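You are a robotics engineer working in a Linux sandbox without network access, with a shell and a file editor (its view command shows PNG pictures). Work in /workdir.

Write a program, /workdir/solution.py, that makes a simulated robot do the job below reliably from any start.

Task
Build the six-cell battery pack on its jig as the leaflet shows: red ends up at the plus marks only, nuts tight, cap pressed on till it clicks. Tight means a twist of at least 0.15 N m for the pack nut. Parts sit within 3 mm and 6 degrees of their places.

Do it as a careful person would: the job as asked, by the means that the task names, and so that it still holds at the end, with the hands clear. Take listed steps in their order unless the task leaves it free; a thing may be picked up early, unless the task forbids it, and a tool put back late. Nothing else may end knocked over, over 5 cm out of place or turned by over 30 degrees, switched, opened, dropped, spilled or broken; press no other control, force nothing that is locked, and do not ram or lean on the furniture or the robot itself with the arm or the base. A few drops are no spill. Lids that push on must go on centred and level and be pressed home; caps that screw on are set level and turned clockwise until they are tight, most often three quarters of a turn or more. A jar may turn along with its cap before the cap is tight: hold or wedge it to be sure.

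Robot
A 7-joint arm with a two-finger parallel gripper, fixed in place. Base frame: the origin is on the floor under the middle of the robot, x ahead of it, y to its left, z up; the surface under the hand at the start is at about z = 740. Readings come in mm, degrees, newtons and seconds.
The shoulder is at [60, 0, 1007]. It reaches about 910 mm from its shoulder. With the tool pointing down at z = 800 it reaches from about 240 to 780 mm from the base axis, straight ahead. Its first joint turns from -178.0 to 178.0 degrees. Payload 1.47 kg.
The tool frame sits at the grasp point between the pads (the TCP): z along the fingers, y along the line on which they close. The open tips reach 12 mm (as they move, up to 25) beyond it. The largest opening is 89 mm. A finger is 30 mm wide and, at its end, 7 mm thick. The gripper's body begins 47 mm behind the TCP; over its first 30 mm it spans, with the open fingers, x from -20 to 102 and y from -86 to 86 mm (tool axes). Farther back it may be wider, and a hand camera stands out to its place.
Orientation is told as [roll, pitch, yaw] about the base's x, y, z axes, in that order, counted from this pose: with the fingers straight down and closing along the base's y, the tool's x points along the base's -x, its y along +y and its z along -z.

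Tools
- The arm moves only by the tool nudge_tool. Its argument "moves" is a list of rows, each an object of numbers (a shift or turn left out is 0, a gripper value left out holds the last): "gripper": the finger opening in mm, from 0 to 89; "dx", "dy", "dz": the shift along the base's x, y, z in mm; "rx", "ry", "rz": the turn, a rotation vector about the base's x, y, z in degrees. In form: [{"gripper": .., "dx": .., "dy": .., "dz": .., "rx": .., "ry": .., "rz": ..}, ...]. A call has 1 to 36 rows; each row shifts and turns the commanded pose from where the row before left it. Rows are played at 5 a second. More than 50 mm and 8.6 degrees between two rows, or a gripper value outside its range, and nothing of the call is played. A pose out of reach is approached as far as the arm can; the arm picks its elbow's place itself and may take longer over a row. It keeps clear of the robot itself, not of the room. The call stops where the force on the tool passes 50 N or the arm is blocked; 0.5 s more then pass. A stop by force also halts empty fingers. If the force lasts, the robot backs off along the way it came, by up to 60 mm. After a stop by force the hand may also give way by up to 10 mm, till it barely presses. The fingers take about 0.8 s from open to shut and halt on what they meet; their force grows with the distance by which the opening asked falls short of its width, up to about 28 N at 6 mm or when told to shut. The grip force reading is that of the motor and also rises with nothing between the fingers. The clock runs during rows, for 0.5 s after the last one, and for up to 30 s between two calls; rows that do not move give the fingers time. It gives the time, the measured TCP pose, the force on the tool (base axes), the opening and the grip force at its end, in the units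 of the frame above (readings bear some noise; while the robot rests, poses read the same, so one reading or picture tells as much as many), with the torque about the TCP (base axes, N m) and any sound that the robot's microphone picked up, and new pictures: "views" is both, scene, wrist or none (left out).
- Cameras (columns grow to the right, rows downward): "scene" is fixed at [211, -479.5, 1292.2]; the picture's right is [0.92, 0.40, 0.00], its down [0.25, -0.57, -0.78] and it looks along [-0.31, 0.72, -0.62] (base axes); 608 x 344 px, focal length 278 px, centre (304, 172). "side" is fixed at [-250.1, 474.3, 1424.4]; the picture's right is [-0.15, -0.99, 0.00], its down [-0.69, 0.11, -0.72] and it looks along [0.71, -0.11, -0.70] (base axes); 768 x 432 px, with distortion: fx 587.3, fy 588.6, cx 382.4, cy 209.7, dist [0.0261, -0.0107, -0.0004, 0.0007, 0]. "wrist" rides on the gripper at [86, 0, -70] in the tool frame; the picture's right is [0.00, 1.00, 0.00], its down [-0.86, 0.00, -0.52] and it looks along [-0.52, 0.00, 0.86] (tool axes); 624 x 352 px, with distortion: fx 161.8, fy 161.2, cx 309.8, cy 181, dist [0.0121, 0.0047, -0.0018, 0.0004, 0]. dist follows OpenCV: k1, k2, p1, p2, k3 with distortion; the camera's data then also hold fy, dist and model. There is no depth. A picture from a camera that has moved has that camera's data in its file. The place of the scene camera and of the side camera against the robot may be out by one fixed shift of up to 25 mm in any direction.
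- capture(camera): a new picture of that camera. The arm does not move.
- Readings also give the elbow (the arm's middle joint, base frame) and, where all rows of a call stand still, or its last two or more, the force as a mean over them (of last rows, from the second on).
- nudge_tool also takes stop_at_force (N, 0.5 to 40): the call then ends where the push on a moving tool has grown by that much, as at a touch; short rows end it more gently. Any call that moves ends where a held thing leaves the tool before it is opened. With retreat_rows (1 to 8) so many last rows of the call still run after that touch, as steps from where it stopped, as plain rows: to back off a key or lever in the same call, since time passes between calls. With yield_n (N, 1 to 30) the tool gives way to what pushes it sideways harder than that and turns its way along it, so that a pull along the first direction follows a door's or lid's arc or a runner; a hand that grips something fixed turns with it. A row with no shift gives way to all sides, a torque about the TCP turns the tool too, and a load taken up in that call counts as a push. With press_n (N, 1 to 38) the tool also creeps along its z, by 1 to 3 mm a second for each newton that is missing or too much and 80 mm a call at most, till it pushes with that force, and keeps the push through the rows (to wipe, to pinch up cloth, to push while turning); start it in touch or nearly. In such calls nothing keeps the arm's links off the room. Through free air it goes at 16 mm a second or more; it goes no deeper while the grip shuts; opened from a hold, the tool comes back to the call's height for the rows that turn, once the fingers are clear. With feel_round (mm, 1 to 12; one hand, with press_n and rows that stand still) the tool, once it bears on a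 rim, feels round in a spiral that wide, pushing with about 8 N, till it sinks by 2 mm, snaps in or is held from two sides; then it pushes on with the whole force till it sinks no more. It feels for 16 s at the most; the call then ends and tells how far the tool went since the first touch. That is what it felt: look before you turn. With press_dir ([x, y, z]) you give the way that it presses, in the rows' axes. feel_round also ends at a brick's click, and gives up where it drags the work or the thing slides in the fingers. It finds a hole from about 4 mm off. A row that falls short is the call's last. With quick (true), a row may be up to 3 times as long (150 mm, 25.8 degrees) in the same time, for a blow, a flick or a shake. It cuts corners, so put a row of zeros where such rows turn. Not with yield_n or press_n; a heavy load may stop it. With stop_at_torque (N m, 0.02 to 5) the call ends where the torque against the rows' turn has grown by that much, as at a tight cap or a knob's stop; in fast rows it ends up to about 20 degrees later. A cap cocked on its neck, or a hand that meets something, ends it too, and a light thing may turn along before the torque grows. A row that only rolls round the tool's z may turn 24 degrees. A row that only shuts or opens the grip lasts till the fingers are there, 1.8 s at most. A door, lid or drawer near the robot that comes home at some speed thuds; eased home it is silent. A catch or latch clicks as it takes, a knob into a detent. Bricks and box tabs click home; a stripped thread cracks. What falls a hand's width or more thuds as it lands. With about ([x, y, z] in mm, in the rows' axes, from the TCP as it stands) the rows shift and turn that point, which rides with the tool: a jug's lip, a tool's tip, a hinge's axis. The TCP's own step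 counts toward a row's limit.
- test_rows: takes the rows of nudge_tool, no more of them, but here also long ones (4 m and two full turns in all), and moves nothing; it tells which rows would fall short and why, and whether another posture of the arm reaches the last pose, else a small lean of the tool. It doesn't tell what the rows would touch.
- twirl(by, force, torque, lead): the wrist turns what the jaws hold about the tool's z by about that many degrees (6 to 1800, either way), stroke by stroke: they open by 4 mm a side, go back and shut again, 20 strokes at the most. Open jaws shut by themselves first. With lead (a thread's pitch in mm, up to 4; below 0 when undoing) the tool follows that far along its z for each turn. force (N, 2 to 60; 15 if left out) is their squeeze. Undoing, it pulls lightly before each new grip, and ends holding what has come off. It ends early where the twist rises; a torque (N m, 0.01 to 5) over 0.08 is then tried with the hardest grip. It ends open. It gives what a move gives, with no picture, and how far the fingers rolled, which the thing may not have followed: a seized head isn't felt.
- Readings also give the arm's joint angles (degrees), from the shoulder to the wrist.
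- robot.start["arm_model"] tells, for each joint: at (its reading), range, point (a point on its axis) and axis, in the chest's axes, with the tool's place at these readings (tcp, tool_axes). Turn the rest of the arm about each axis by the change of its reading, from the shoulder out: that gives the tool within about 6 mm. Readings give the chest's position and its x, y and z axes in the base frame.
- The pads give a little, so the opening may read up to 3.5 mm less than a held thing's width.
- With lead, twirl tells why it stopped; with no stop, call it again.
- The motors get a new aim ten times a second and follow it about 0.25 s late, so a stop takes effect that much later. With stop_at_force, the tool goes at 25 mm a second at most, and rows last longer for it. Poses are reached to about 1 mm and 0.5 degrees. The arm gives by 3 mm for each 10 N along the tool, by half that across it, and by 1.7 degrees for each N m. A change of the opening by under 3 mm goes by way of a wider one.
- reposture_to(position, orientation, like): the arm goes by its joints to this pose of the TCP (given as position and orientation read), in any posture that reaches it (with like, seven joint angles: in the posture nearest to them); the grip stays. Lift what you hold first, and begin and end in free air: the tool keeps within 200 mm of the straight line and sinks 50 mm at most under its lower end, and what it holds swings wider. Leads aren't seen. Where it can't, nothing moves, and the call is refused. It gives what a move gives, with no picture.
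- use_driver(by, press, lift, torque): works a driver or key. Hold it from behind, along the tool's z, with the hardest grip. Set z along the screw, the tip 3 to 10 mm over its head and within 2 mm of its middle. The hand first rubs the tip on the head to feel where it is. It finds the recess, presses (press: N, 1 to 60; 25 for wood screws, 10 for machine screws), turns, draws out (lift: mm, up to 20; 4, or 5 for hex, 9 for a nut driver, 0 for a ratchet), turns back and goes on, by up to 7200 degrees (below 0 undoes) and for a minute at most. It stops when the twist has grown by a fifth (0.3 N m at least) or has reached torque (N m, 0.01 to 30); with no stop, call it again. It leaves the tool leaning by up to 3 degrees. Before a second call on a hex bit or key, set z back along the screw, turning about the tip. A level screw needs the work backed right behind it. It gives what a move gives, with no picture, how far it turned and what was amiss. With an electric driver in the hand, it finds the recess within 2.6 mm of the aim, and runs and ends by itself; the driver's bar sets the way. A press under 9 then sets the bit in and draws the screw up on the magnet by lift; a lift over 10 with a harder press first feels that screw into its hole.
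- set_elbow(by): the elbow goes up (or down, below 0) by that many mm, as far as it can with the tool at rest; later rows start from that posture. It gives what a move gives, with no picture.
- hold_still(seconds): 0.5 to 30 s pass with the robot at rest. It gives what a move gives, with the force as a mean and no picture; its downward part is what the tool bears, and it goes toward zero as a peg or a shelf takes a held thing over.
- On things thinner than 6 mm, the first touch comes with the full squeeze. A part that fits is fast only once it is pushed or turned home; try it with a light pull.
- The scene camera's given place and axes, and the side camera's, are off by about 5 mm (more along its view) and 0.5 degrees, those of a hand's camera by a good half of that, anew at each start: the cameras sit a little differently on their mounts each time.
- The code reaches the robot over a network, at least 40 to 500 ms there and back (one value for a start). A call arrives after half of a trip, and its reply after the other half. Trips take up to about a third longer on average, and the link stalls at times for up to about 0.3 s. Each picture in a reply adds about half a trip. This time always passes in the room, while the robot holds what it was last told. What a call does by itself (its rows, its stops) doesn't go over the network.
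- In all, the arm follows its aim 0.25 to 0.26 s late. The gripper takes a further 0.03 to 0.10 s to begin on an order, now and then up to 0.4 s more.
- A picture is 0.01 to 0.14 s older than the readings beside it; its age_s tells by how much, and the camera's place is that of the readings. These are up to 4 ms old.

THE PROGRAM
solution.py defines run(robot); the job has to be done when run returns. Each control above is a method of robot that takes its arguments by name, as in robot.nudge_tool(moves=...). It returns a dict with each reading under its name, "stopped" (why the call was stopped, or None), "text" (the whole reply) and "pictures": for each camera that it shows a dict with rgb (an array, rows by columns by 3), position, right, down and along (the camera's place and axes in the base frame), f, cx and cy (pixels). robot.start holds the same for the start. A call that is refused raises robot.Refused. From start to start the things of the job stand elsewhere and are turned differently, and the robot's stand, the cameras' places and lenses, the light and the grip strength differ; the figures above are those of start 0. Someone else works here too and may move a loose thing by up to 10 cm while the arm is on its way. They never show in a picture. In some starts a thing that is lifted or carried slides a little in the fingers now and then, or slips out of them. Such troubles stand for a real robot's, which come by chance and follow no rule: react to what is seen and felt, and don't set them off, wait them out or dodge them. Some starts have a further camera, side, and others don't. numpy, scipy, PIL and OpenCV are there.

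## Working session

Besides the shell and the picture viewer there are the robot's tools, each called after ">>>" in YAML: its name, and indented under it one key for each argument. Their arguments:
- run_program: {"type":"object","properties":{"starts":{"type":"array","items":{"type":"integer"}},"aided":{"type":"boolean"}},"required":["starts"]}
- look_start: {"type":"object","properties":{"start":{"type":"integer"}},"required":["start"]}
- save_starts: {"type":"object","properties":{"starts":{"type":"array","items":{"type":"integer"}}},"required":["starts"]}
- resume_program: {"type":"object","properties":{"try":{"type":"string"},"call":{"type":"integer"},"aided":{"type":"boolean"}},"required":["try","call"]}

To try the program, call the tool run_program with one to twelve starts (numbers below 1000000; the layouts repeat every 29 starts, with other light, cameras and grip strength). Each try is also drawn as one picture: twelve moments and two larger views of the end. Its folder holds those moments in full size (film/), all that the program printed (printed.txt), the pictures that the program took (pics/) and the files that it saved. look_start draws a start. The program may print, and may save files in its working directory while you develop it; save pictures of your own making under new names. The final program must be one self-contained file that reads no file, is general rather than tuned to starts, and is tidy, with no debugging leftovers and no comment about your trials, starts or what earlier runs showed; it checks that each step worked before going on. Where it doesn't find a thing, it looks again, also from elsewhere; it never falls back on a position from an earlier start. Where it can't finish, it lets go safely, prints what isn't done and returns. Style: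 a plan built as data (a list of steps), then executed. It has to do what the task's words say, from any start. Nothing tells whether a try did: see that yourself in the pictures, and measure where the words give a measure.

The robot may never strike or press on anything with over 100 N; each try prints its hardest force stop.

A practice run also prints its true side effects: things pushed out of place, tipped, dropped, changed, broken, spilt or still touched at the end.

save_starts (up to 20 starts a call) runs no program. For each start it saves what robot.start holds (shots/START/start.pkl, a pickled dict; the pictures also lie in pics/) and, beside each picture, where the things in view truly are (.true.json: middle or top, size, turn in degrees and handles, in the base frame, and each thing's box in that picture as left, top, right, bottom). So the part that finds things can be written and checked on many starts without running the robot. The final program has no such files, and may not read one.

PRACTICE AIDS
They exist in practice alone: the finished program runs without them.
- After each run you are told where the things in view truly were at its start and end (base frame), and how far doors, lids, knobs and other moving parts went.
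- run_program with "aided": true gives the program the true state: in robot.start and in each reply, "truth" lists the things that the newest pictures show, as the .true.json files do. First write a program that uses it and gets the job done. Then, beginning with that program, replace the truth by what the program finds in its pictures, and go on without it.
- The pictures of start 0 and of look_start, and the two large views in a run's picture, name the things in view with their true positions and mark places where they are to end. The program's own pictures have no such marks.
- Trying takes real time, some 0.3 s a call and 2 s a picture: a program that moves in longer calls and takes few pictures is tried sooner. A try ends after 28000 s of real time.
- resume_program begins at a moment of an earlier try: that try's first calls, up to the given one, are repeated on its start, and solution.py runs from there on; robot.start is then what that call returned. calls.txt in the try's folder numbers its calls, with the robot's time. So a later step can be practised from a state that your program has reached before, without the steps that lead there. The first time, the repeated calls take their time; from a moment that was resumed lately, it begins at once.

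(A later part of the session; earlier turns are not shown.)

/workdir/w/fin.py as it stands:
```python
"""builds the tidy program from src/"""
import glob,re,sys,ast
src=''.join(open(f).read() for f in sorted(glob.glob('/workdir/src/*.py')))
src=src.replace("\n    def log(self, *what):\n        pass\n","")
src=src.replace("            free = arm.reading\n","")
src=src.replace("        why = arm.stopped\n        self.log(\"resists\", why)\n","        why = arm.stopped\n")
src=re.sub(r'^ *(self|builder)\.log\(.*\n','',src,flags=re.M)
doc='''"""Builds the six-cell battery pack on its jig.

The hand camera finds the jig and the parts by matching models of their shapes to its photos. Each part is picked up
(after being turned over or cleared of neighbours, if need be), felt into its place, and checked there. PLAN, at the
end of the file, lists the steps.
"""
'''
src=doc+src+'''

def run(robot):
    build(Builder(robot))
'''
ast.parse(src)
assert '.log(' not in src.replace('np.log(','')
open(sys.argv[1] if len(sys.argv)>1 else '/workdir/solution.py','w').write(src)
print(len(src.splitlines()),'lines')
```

```bash
cd /workdir; python3 w/fin.py; sed -n 1,600p solution.py
```

```text
2335 lines
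"""Builds the six-cell battery pack on its jig.

The hand camera finds the jig and the parts by matching models of their shapes to its photos. Each part is picked up
(after being turned over or cleared of neighbours, if need be), felt into its place, and checked there. PLAN, at the
end of the file, lists the steps.
"""
import functools
import itertools
import re
from collections import namedtuple

import cv2
import numpy as np
from scipy import ndimage
from scipy.sparse import coo_array
from scipy.sparse.csgraph import connected_components
from scipy.spatial import ConvexHull, KDTree
from scipy.spatial.transform import Rotation

X, Y, Z = np.eye(3)
TABLE = 740.0
BASE_RADIUS = 160.0


# ---------------------------------------------------------------- geometry

def unit(v):
    v = np.asarray(v, float)
    return v / np.maximum(np.linalg.norm(v, axis=-1, keepdims=True), 1e-9)


def spin(axis, degrees):
    return cv2.Rodrigues(unit(axis) * np.radians(degrees))[0]


def rotvec(R):
    """The rotation vector of R, in degrees."""
    return Rotation.from_matrix(R).as_rotvec(degrees=True)


def pose(p=(0, 0, 0), R=None):
    T = np.eye(4)
    T[:3, 3] = p
    if R is not None:
        T[:3, :3] = R
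    return T


def inverse(T):
    return pose(-T[:3, :3].T @ T[:3, 3], T[:3, :3].T)


def apply(T, points):
    return np.asarray(points, float) @ T[:3, :3].T + T[:3, 3]


def shifted(T, by):
    return pose(T[:3, 3] + by, T[:3, :3])


def twisted(T, twist):
    """T shifted by twist[:3] and turned about its own origin by twist[3:] (radians)."""
    return pose(T[:3, 3] + twist[:3], cv2.Rodrigues(np.array(twist[3:], float))[0] @ T[:3, :3])


def gap(A, B):
    """Distance (mm) and angle (degrees) between two poses."""
    cosine = (np.trace(A[:3, :3].T @ B[:3, :3]) - 1) / 2
    return np.linalg.norm(A[:3, 3] - B[:3, 3]), np.degrees(np.arccos(np.clip(cosine, -1, 1)))


def blend(A, B, share):
    return twisted(A, share * np.r_[B[:3, 3] - A[:3, 3], np.radians(rotvec(B[:3, :3] @ A[:3, :3].T))])


def angle(a, b):
    return np.degrees(np.arccos(np.clip(unit(a) @ unit(b), -1, 1)))


def swing(a, b):
    """The least rotation that takes direction a to direction b."""
    axis = np.cross(a, b)
    if np.linalg.norm(axis) < 1e-9:
        axis = np.cross(a, X if abs(unit(a)[0]) < 0.9 else Y)
    return spin(axis, angle(a, b))


def heading(v):
    return np.degrees(np.arctan2(v[1], v[0]))


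def wrap(degrees):
    return (degrees + 180) % 360 - 180


def level(p, yaw=0.0):
    return pose(p, spin(Z, yaw))


def tilt_of(T):
    return angle(T[:3, 2], Z)


class Solids:
    """Boxes and cylinders (round about their own z), for lines of sight and clearances."""

    def __init__(self, items=()):
        self.items = list(items)
        self.frames = np.array([item[0] for item in self.items]).reshape(-1, 4, 4)
        self.half = np.array([item[1] for item in self.items], float).reshape(-1, 3)
        self.round = np.array([item[2] for item in self.items], bool)

    def __add__(self, other):
        return Solids(self.items + other.items)

    def at(self, T):
        return Solids((T @ frame, half, is_round) for frame, half, is_round in self.items)

    def bounds(self, T=np.eye(4)):
        """The lowest and the highest corner of a box round them all, when carried by T."""
        frames = T @ self.frames
        reach = (np.abs(frames[:, :3, :3]) @ self.half[..., None])[..., 0]
        return (frames[:, :3, 3] - reach).min(0), (frames[:, :3, 3] + reach).max(0)

    def corners(self):
        signs = np.array(list(itertools.product((-1, 1), repeat=3)))
        return np.concatenate([apply(frame, signs * half) for frame, half, _ in self.items])

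    def local(self, points):
        return (points[None] - self.frames[:, None, :3, 3]) @ self.frames[:, :3, :3]

    def distances(self, points):
        """Signed distances, solids by points."""
        q = self.local(points)
        d = np.abs(q) - self.half[:, None]
        r = self.round
        d[r, :, 0] = np.hypot(q[r, :, 0], q[r, :, 1]) - self.half[r, :1]
        d[r, :, 1] = -1e3
        return np.sqrt((np.maximum(d, 0) ** 2).sum(2)) + np.minimum(d.max(2), 0)

    def clearance(self, points):
        return self.distances(points).min(0, initial=np.inf)

    def hide(self, eye, points, grow=-0.3):
        """Which points are hidden from the eye."""
        if not self.items:
            return np.zeros(len(points), bool)
        o = self.local(eye[None])
        d = self.local(points) - o
        d[np.abs(d) < 1e-9] = 1e-9
        half = np.maximum(self.half + grow, 0.01)[:, None]
        t0, t1 = (-half - o) / d, (half - o) / d
        enter, leave = np.minimum(t0, t1).max(2), np.maximum(t0, t1).min(2)
        r = self.round
        a = (d[r, :, :2] ** 2).sum(2)
        b = (d[r, :, :2] * o[r, :, :2]).sum(2)
        c = (o[r, :, :2] ** 2).sum(2) - half[r, :, 0] ** 2
        root = np.sqrt(np.maximum(b * b - a * c, 0))
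        enter[r] = np.maximum(enter[r], (-b - root) / a)
        leave[r] = np.minimum(leave[r], (-b + root) / a)
        return ((enter < leave) & (enter < 1) & (leave > 0)).any(0)

    def skin(self, step):
        """Points spread over the surfaces."""
        points = []
        for frame, half, is_round in self.items:
            axes = [np.linspace(-1, 1, int(np.ceil(2 * h / step)) + 1) for h in half]
            q = np.stack(np.meshgrid(*axes), -1).reshape(-1, 3)
            q = q[np.abs(q).max(1) > 0.999]
            if is_round:
                q[:, :2] = unit(q[:, :2]) * np.abs(q[:, :2]).max(1, keepdims=True)
            points.append(apply(frame, q * half))
        return np.concatenate(points)


def block(xs, ys, zs):
    bounds = np.array([xs, ys, zs], float)
    return pose(bounds.mean(1)), np.abs(bounds[:, 1] - bounds[:, 0]) / 2, False


def drum(x, y, radius, zs):
    return pose((x, y, np.mean(zs))), (radius, radius, abs(zs[1] - zs[0]) / 2), True


# ---------------------------------------------------------------- the parts

COLOURS = ("red", "orange", "yellow", "green", "blue", "black", "metal", "card", "bench", "any", "dot")


class Shape:
    """What a part looks like: solids, sampled edges and coloured spots, in its own frame."""

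    def __init__(self, name, step, twins=(0,), ups=(Z,), slack=2.0, leans=(), gloss=0.0):
        """twins: turns about z that look alike; ups: its axes that may point up at rest, to within slack degrees;
        leans: rolls about x at which it may be let go, to tip over."""
        self.leans = [spin(X, -roll) @ Z for roll in leans]
        self.name, self.step, self.gloss = name, step, gloss
        self.twins, self.ups, self.slack = [level((0, 0, 0), yaw) for yaw in twins], np.array(ups), slack
        self.round = len(twins) > 2
        self.parts, self.rods = [], []
        self.edge_rows, self.spot_rows = [], []
        self.probes, self.stances, self.grips = [], [], []

    def edge(self, p, tangent, inward, normal, colour, weight):
        """One point of a face's rim; inward points over the face."""
        self.edge_rows.append(np.r_[p, tangent, inward, normal, COLOURS.index(colour), weight])

    def spot(self, p, normal, colour):
        self.spot_rows.append(np.r_[p, normal, COLOURS.index(colour)])

    def probe(self, colours, weight, points):
        """Points that show one of the colours from all sides or, with a weight below 0, that don't."""
        self.probes += [(colour, weight, np.array(points, float)) for colour in colours.split()]

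    def grip(self, point, across, width, bites, cost=0.0, rough=False):
        """Fingers may close across the point; bites tells how far past it their tips may go, and at what cost.

        A rough grip is good only for setting the part down in a handier way.
        """
        self.grips.append((np.array(point, float), across, width, bites, cost, rough))

    def stance(self, rolls, span=360, step=15, heights=(0, 7), axis=X):
        """Ways to lie, one family for each roll about the axis: facing any way, on something of these heights."""
        skin = Solids(self.parts).skin(8.0)
        for roll in rolls:
            family = []
            for yaw, height in grid(range(0, span, step), heights):
                R = spin(Z, yaw) @ spin(axis, roll)
                low, high = (skin @ R.T).min(0), (skin @ R.T).max(0)
                family.append(pose((*-(low + high)[:2] / 2, height - low[2]), R))
            self.stances.append(family)

    def polygon(self, corners, normal, colour, weight=1.0, sides=None):
        corners = np.array(corners, float)
        for i in range(len(corners)) if sides is None else sides:
            a, b = corners[i - 1], corners[i]
            tangent = unit(b - a)
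            inward = np.cross(normal, tangent)
            inward *= np.sign(inward @ (corners.mean(0) - a))
            n = max(1, round(np.linalg.norm(b - a) / self.step))
            for t in (np.arange(n) + 0.8) / (n + 0.6):
                self.edge(a + t * (b - a), tangent, inward, normal, colour, weight)

    def patch(self, xs, ys, z, colour, weight=1.0):
        corners = [(xs[0], ys[0], z), (xs[1], ys[0], z), (xs[1], ys[1], z), (xs[0], ys[1], z)]
        self.polygon(corners, Z, colour, weight)

    def circle(self, x, y, z, radius, colour, weight=1.0, hole=False, up=1):
        n = max(10, round(2 * np.pi * radius / self.step))
        for a in np.arange(n) * 2 * np.pi / n:
            out = np.array([np.cos(a), np.sin(a), 0])
            self.edge(np.array([x, y, z]) + radius * out, np.cross(Z, out), out if hole else -out, up * Z, colour, weight)

    def hoop(self, z, radius, up, colour, weight):
        """The end of a cylinder's wall; up tells which end."""
        n = max(10, round(2 * np.pi * radius / self.step))
        for a in np.arange(n) * 2 * np.pi / n:
            out = np.array([np.cos(a), np.sin(a), 0])
            self.edge(z * Z + radius * out, np.cross(Z, out), -up * Z, out, colour, weight)

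    def box(self, xs, ys, zs, colour, weight=1.0, foot=0.0):
        """A block with the rim of its top; foot is the weight of its other edges."""
        self.parts.append(block(xs, ys, zs))
        self.patch(xs, ys, zs[1], colour, weight)
        ring = [(xs[0], ys[0]), (xs[1], ys[0]), (xs[1], ys[1]), (xs[0], ys[1])]
        for a, b, normal in zip(ring, ring[1:] + ring[:1], (-Y, X, Y, -X)):
            if foot:
                face = [(*a, zs[1]), (*a, zs[0]), (*b, zs[0]), (*b, zs[1])]
                self.polygon(face, normal, colour, foot, sides=(1, 2, 3))

    def guide(self, out, inner, outer, span):
        """One of the jig's blue guides, chamfered on its inner side."""
        along = np.abs(np.cross(Z, out))
        section = [(inner, JIG_TOP), (inner, 16.5), (inner + 2.0, 20.0), (outer, 20.0), (outer, JIG_TOP)]
        ends = [np.array([out * d + along * s + Z * z for d, z in section]) for s in sorted(span)]
        self.parts.append(block(*zip(np.min(ends, (0, 1)), np.max(ends, (0, 1)) - Z)))
        self.polygon(ends[0], -along, "blue", sides=(1, 4))
        self.polygon(ends[1], along, "blue", sides=(1, 4))
        for i, normal, sides in ((0, -out, (0, 1, 3)), (1, unit(Z - 1.7 * out), (1, 3)), (2, Z, (1, 2, 3)), (3, out, (1, 2, 3))):
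            self.polygon([ends[0][i], ends[0][i + 1], ends[1][i + 1], ends[1][i]], normal, "blue", sides=sides)
        for t in (0.3, 0.7):
            self.spot(t * ends[0][2] + (1 - t) * ends[1][2], Z, "blue")

    def rod(self, x, y, radius, zs, colour, weight=1.0):
        """A cylinder, seen by its outline."""
        self.parts.append(drum(x, y, radius, zs))
        n = max(2, round((zs[1] - zs[0]) / self.step))
        for t in (np.arange(n) + 0.5) / n:
            self.rods.append((x, y, zs[0] + t * (zs[1] - zs[0]), radius, COLOURS.index(colour), weight))

    def done(self, core=None):
        """core: points well inside the part, where no other thing can be."""
        self.solids = Solids(self.parts)
        self.skin = self.solids.skin(5.0)
        self.edges = np.array(self.edge_rows)
        self.spots = np.array(self.spot_rows)
        self.rods = np.array(self.rods).reshape(-1, 6)
        self.middle = (self.skin.min(0) + self.skin.max(0)) / 2
        self.core = (self.skin + self.middle) / 2 if core is None else np.array(core)
        self.radius = np.linalg.norm(self.skin - self.middle, axis=1).max()
        self.extent = np.ptp(self.skin, axis=0)
        self.corners = self.skin[ConvexHull(self.skin).vertices]
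        self.small, self.long = self.radius < 20, self.radius > 50
        self.freedom = 1.2 / np.hypot(np.roll(self.extent, 1), np.roll(self.extent, 2))
        return self

    def outline(self, eye):
        """Edge rows that face an eye given in the part's frame."""
        sight = unit(eye - self.edges[:, :3])
        rows = [self.edges[(sight * self.edges[:, 9:12]).sum(1) > 0.12]]
        if len(self.rods):
            axis, radius = self.rods[:, :3], self.rods[:, 3:4]
            to_eye = (eye - axis) * (1, 1, 0)
            span = np.linalg.norm(to_eye, axis=1, keepdims=True)
            facing = unit(to_eye)
            cosine = np.minimum(radius / np.maximum(span, 1e-6), 1)
            seen = (span[:, 0] - radius[:, 0]) > 0.12 * np.abs(eye[2] - axis[:, 2])
            for side in (-1, 1):
                out = facing * cosine + side * np.cross(Z, facing) * np.sqrt(1 - cosine ** 2)
                rows.append(np.c_[axis + radius * out, np.tile(Z, (len(out), 1)), -out, out, self.rods[:, 4:]][seen])
        return np.concatenate(rows)


SLOTS = (-60.0, -36.0, -12.0, 12.0, 36.0, 60.0)
POSTS = (-82.0, 82.0)
JIG_TOP, HOLDER_TOP, SLOT_FLOOR, SHOULDER, POST_TOP = 8.0, 26.2, 4.0, 62.0, 87.0
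CELL_RADIUS = 10.3
BOARD_TOP, PLUG_TOP, CAP_TOP = 2.8, 16.5, 15.6
NUT_RADIUS, NUT_TOP, NUT_COLLAR = 11.8, 13.0, 4.0
EITHER_WAY, ANY_WAY = (0, 180), range(0, 360, 15)


def grid(*axes):
    return list(itertools.product(*axes))


def frame_round(x, y, zs):
    """Points on a level rectangle with these half sides."""
    xs, ys = (np.linspace(-h, h, max(2, round(h / 6)) + 2)[1:-1] for h in (x, y))
    return grid(xs, (-y, y), zs), grid((-x, x), ys, zs)


def ring(radius, zs):
    return [spin(Z, a) @ (radius, 0, z) for a, z in grid(range(0, 360, 45), zs)]


def make_jig():
    s = Shape("jig", 4.0)
    s.box((-112.6, 112.6), (-34.5, 34.5), (0, JIG_TOP), "metal", 0.5)
    for end in (-1, 1):
        s.guide(end * X, 93.5, 99.5, (-12, 12))
        for side in (-1, 1):
            s.guide(side * Y, 15.5, 20.5, (71 * end, 89 * end))
    s.polygon([(-12.5, -23, JIG_TOP), (12.5, -23, JIG_TOP), (0, -33, JIG_TOP)], Z, "yellow", 1.5)
    for x, y in ((-3, -26), (3, -26), (0, -28)):
        s.spot((x, y, JIG_TOP), Z, "yellow")
    for x, y in itertools.product((-50, -25, 25, 50), (-26, 26)):
        s.spot((x, y, JIG_TOP), Z, "metal")
    s.probe("metal", 1.0, grid(range(-60, 61, 15), (-28, -10, 10, 28), [7]) + grid((-106, 106), (-20, 0, 20), [7]))
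    s.probe("blue", 1.0, grid((-96, 96), (-6, 0, 6), [14]) + grid((-84, -76, 76, 84), (-18, 18), [14]))
    s.probe("yellow", 0.3, grid((-3, 3), [-26], [JIG_TOP]))
    for points in frame_round(121, 43, [4]):
        s.probe("metal", -0.4, points)
    s.stance([0], 360, 6, [0])
    return s.done()


def make_plate(name, x, y, top):
    s = Shape(name, 5.0, EITHER_WAY)
    s.box((-x, x), (-y, y), (0, top), "card", 1.0, 0.3)
    inner = grid(np.linspace(8 - x, x - 8, 5), np.linspace(8 - y, y - 8, 5), [top])
    for point in inner:
        s.spot(point, Z, "card")
    s.probe("card", 1.0, inner)
    for points in frame_round(x + 8, y + 8, [top]):
        s.probe("card", -0.5, points)
    s.stance([0], 180, 6, [0])
    return s


def make_stand():
    s = make_plate("cell stand", 44, 70, 20)
    for x, y in grid((-26, 26), (-52, 0, 52)):
        s.circle(x, y, 20, 11.2, "any", hole=True)
    return s.done()


def make_tray():
    s = make_plate("parts tray", 105, 55, 6)
    for x, y in grid((-87, 87), (-31, 31)):
        s.box((x - 4, x + 4), (y - 11, y + 11), (6, 15), "any", 0.5)
    s.probe("orange blue", 0.8, grid((-60, -30, 0, 30, 60), (-31, 0, 31), [12]))
    return s.done()


def make_pegboard():
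    s = make_plate("nut tray", 28, 85, 6)
    s.parts += [drum(0, y, 2.0, (6, 15)) for y in (-57, 0, 57)]
    return s.done()


def make_holder():
    s = Shape("holder", 4.0, ups=(Z, Y, -Y), leans=(33, -33, 37, -37))
    s.box((-93, 93), (-15, 15), (0, HOLDER_TOP), "black", 1.0, 0.3)
    for x in SLOTS:
        s.circle(x, 0, HOLDER_TOP, 11.6, "any", 0.5, hole=True)
        for side in (-1, 1):
            s.spot((x + 12, 11 * side, HOLDER_TOP), Z, "black")
            s.spot((x - 12, 11 * side, HOLDER_TOP), Z, "black")
            s.spot((x + 12, 15 * side, 12), side * Y, "black")
    for x in POSTS:
        s.rod(x, 0, 4.8, (HOLDER_TOP, SHOULDER), "any", 0.3)
        s.rod(x, 0, 2.5, (SHOULDER, POST_TOP), "any", 1.0)
    s.probe("black", 1.0, grid(range(-88, 89, 11), (-10, 10), (5, 21)))
    s.probe("metal", 0.15, grid(POSTS, [0], (40, 50, 60, 70)))
    for points in frame_round(99, 21, (8, 22)):
        s.probe("black", -0.4, points)
    s.stance([0, 90, -90], 180, 6, [2])
    for x in (0, -24, 24):
        s.grip((x, 0, 13), Y, 30, {9: 0, 5: 1, -1: 3}, abs(x) / 8)
    for x in (0, -24, 24):
        s.grip((x, 0, HOLDER_TOP / 2), Z, HOLDER_TOP, {-3: 0, -7: 2}, 6.0 + abs(x) / 8, rough=True)
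    for x in POSTS:
        s.grip((x, 0, 46), X, 9.6, {10: 0, 6: 2}, 14.0, rough=True)
    return s.done()


def make_cell():
    """Its z points to the red end; the origin is in the middle."""
    s = Shape("cell", 3.0, ANY_WAY, (Z, Y, -Z), 10.0)
    s.rod(0, 0, CELL_RADIUS, (-35, 21), "green")
    s.rod(0, 0, CELL_RADIUS, (21, 34), "red")
    s.circle(0, 0, 34, CELL_RADIUS, "red")
    s.circle(0, 0, 35, 4.0, "any", 0.5)
    s.circle(0, 0, -35, CELL_RADIUS, "any", 0.7, up=-1)
    s.circle(0, 0, -35, 8.0, "any", 0.7, up=-1)
    for a in range(0, 360, 45):
        out = spin(Z, a) @ X
        for z, colour in ((-29, "green"), (-15, "green"), (0, "green"), (14, "green"), (28, "red")):
            s.spot(out * CELL_RADIUS + z * Z, out, colour)
        s.spot(out * 7.5 + 34 * Z, Z, "red")
        s.spot(out * 4.0 - 35 * Z, -Z, "metal")
    s.probe("green", 0.6, ring(6, (-22, -10, 2, 14)))
    s.probe("green red metal", 0.5, ring(5, (-28, -14, 0, 14, 28)))
    s.probe("green red metal", -0.5, ring(16, (-28, -14, 0, 14, 28)))
    s.probe("red", 0.3, ring(7, [31]))
    s.probe("metal", 0.3, ring(4, [-35]))
    s.probe("green", -0.3, ring(5, (-43, 29)))
    s.stance([0, 180], 1, heights=(0, 5, 12))
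    s.stance([90])
    for z in (-20, 20):
        s.grip((0, 0, z), X, 21, {18: 0, 10: 1, 6: 2, 2: 4})
    s.grip((0, 0, 0), Z, 70, {6: 0, 2: 4}, 6.0, rough=True)
    return s.done()


def make_spacer():
    s = Shape("spacer", 4.0, EITHER_WAY, (Z, Y, -Y), leans=(55, -55))
    s.box((-93, 93), (-15, 15), (0, 10), "orange", 0.7, 0.5)
    for x in SLOTS:
        s.circle(x, 0, 10, 10.9, "orange", hole=True)
        for dx, y in itertools.product((-12, 12), (-10, 10)):
            s.spot((x + dx, y, 10), Z, "orange")
    for x in POSTS:
        s.circle(x, 0, 10, 2.7, "orange", hole=True)
        for y in (-9, 9):
            s.spot((x * 1.05, y, 10), Z, "orange")
    s.probe("orange", 1.0, grid(range(-72, 73, 24), (-11, 11), [6]) + grid((-88, -78, 78, 88), (-9, 9), [6]))
    for points in frame_round(99, 21, [6]):
        s.probe("orange", -0.5, points)
    s.stance([0, 90], 180, 6, (2, 14))
    for x in (0, -24, 24):
        s.grip((x, 0, 5), Y, 30, {10: 0, 5: 1, 2.5: 3}, abs(x) / 8)
    s.grip((0, 0, 5), Z, 10, {0: 0, -5: 3}, 6.0, rough=True)
    return s.done()


def make_board():
    s = Shape("board", 3.0, ups=(Z, Y, -Y, -Z), leans=(50, -50, 150, -150))
    s.box((-93, 93), (-15, 15), (0, BOARD_TOP), "blue", 0.3)
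    for xs, colour in (((-67, -57), "red"), ((-54, -18), "metal"), ((18, 54), "metal"), ((57, 67), "metal")):
        s.patch(xs, (-7, 7), BOARD_TOP, colour)
        for y in (-3, 0, 3):
            s.spot((np.mean(xs), y, BOARD_TOP), Z, colour)
    for x in POSTS:
        s.circle(x, 0, BOARD_TOP, 2.7, "blue", hole=True)
        for y in (-9, 9):
            s.spot((x, y, BOARD_TOP), Z, "blue")
            s.spot((x * 0.9, y, BOARD_TOP), Z, "blue")
    s.box((-8, 8), (-4, 4), (BOARD_TOP, PLUG_TOP), "yellow", 1.0, 0.5)
    for normal in (Z, Y, -Y):
        s.spot((0, 0, 10) + normal * (0, 4, 7), normal, "yellow")
    s.probe("blue", 1.0, grid(range(-84, 85, 12), (-11, 11), [2]) + grid((-88, -74, 74, 88), (-5, 5), [2]))
    s.probe("yellow", 0.3, grid((-4, 0, 4), [0], (6, 12)))
    s.probe("red", 0.2, grid([-62], (-3, 3), [BOARD_TOP]))
    s.probe("metal", 0.2, grid((-46, -36, -26, 26, 36, 46, 62), [0], [BOARD_TOP]))
    for points in frame_round(99, 21, [2]):
        s.probe("blue", -0.4, points)
    s.stance([0, 35, -35, 140, -140], 360, 8, (2, 12))
    s.grip((0, 0, 10), Y, 8, {5: 0, 2: 2})
    s.grip((0, 0, 10), X, 16, {5: 0, 2: 2}, 4.0)
    for x in (-30, 30):
        s.grip((x, 0, 1.4), Z, BOARD_TOP, {-3: 0, -7: 3}, 6.0, rough=True)
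        s.grip((x, 0, 1.4), Y, 30, {6: 0, 1: 3}, 6.0, rough=True)
    return s.done()


def make_nut():
    """It mirrors its surroundings, so its colour counts for little."""
    s = Shape("nut", 2.0, ANY_WAY, (Z, Y, -Z), 4.0, (40, 102, 107), 0.6)
    for radius, zs in ((NUT_RADIUS, (NUT_COLLAR, NUT_TOP)), (4.2, (0, NUT_COLLAR))):
        s.rod(0, 0, radius, zs, "any", 0.6)
        s.hoop(zs[0], radius, -1, "any", 0.4)
        s.circle(0, 0, zs[0], radius - 0.2, "any", 0.8, up=-1)
    s.hoop(NUT_TOP, NUT_RADIUS, 1, "any", 0.4)
    s.circle(0, 0, NUT_TOP, NUT_RADIUS - 0.2, "any")
    s.circle(0, 0, NUT_TOP, 2.6, "any", 1.5, hole=True)
    s.circle(0, 0, 0, 2.6, "any", 1.0, hole=True, up=-1)
    for a in range(0, 360, 45):
        s.spot(spin(Z, a) @ X * 7 + NUT_TOP * Z, Z, "metal")
        s.spot(spin(Z, a) @ X * 9 + NUT_COLLAR * Z, -Z, "metal")
        s.spot(spin(Z, a) @ X * NUT_RADIUS + 9 * Z, spin(Z, a) @ X, "metal")
    s.probe("metal", 1.0, ring(7.5, [10]))
    s.probe("dot", 0.8, [(0, 0, NUT_TOP - 0.5)])
    s.probe("stray", 0.8, [(0, 0, 8)])
    s.probe("metal", -0.5, ring(17, [10]))
    s.probe("bench card", 0.15, ring(17, [10]))
    s.stance([0, 180], 1)
    s.stance([25, 50], step=30, heights=(0, 4))
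    s.stance([90], heights=[0])
    s.grip((0, 0, 8.5), X, 23.5, {5.5: 0, 3.5: 1, 1.5: 4, -0.5: 12})
    s.grip((0, 0, 6.5), Z, NUT_TOP, {7: 0, 3: 3}, 6.0, rough=True)
    return s.done(core=ring(7, (7, 10)))


def make_cap():
    s = Shape("cap", 2.0, EITHER_WAY, (Z, Y, -Y, X, -X, -Z), 10.0, (25, -25, 120, -120))
    s.box((-10.8, 10.8), (-6.8, 6.8), (0, CAP_TOP), "red", 1.0, 1.0)
    s.polygon([(-10.8, -6.8, 0), (10.8, -6.8, 0), (10.8, 6.8, 0), (-10.8, 6.8, 0)], -Z, "red")
    for normal in (X, -X, Y, -Y, Z, -Z):
        for a in (-1, 1):
            s.spot((0, 0, 8) + (normal + 0.4 * a * (1 - np.abs(normal))) * (11, 7, 8), normal, "red")
    s.probe("red", 1.0, grid((-8, 0, 8), (-4, 4), (4, 12)))
    for points in frame_round(15, 11, (4, 12)):
        s.probe("red", -0.5, points)
    s.stance([0, 90], 180)
    s.stance([90], 180, axis=Y)
    s.grip((0, 0, 8), Y, 13.8, {4.5: 0, 2.5: 1, 0: 4, -2.5: 12})
    s.grip((0, 0, 8), X, 21.8, {4.5: 0, 2.5: 1, 0: 4, -2.5: 12}, 2.0)
    s.grip((0, 0, 8), Z, CAP_TOP, {4: 0, 1: 3}, 6.0, rough=True)
    return s.done()


JIG, STAND, TRAY, PEGBOARD = make_jig(), make_stand(), make_tray(), make_pegboard()
HOLDER, CELL, SPACER, BOARD, NUT, CAP = make_holder(), make_cell(), make_spacer(), make_board(), make_nut(), make_cap()


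def tip_reach(opening):
    """How far the finger tips stand beyond the TCP; they swing on 55 mm links."""
    return np.sqrt(55.0 ** 2 - (opening / 2 - 9.0) ** 2) - 29.8


def finger_solids(opening):
    y, z = opening / 2, tip_reach(opening)
    items = []
    for side in (-1, 1):
        for wide, ys, zs in ((15, (0, 8), (-10, 0)), (16, (0, 13), (-34, -10)), (16, (0, 25), (-52, -34)),
                             (14, (0, 42), (-100, -52))):
            items.append(block((-wide, wide), side * (y + np.array(ys)), z + np.array(zs)))
    return Solids(items)


PALM = Solids([block((-21, 21), (-52, 52), (-77, -47)), block((-38, 38), (-55, 55), (-150, -77))])
HOUSING = Solids([block((-26, 26), (-57, 57), (-77, -43)), block((-44, 44), (-61, 61), (-150, -72)),
                  block((20, 109), (-22, 22), (-120, -50)), drum(0, 0, 55, (-300, -150))])
# Balls (x, y, z, radius) well inside the housing, for a quick first test of the room for it.
CORE = np.array([(0, -25, -105, 26), (0, 25, -105, 26), (0, -35, -62, 12), (0, 35, -62, 12), (88, 0, -70, 12),
                 (88, 0, -100, 12), (0, 0, -170, 45), (0, 0, -240, 45)], float)


@functools.lru_cache(64)
def hand_solids(opening):
    knuckles = 66 + 0.22 * opening
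    return finger_solids(opening) + HOUSING + Solids([block((-14, 14), (-knuckles, knuckles), (-100, -54))])


# ---------------------------------------------------------------- pictures

BENCH_RGB = np.array([107.0, 128.0, 142.0])


class Lens:
    """What is learnt about the hand camera: how it sits on its mount, and its colour cast."""

    def __init__(self):
        self.mount = np.eye(4)
        self.cast = None


class Photo:
```

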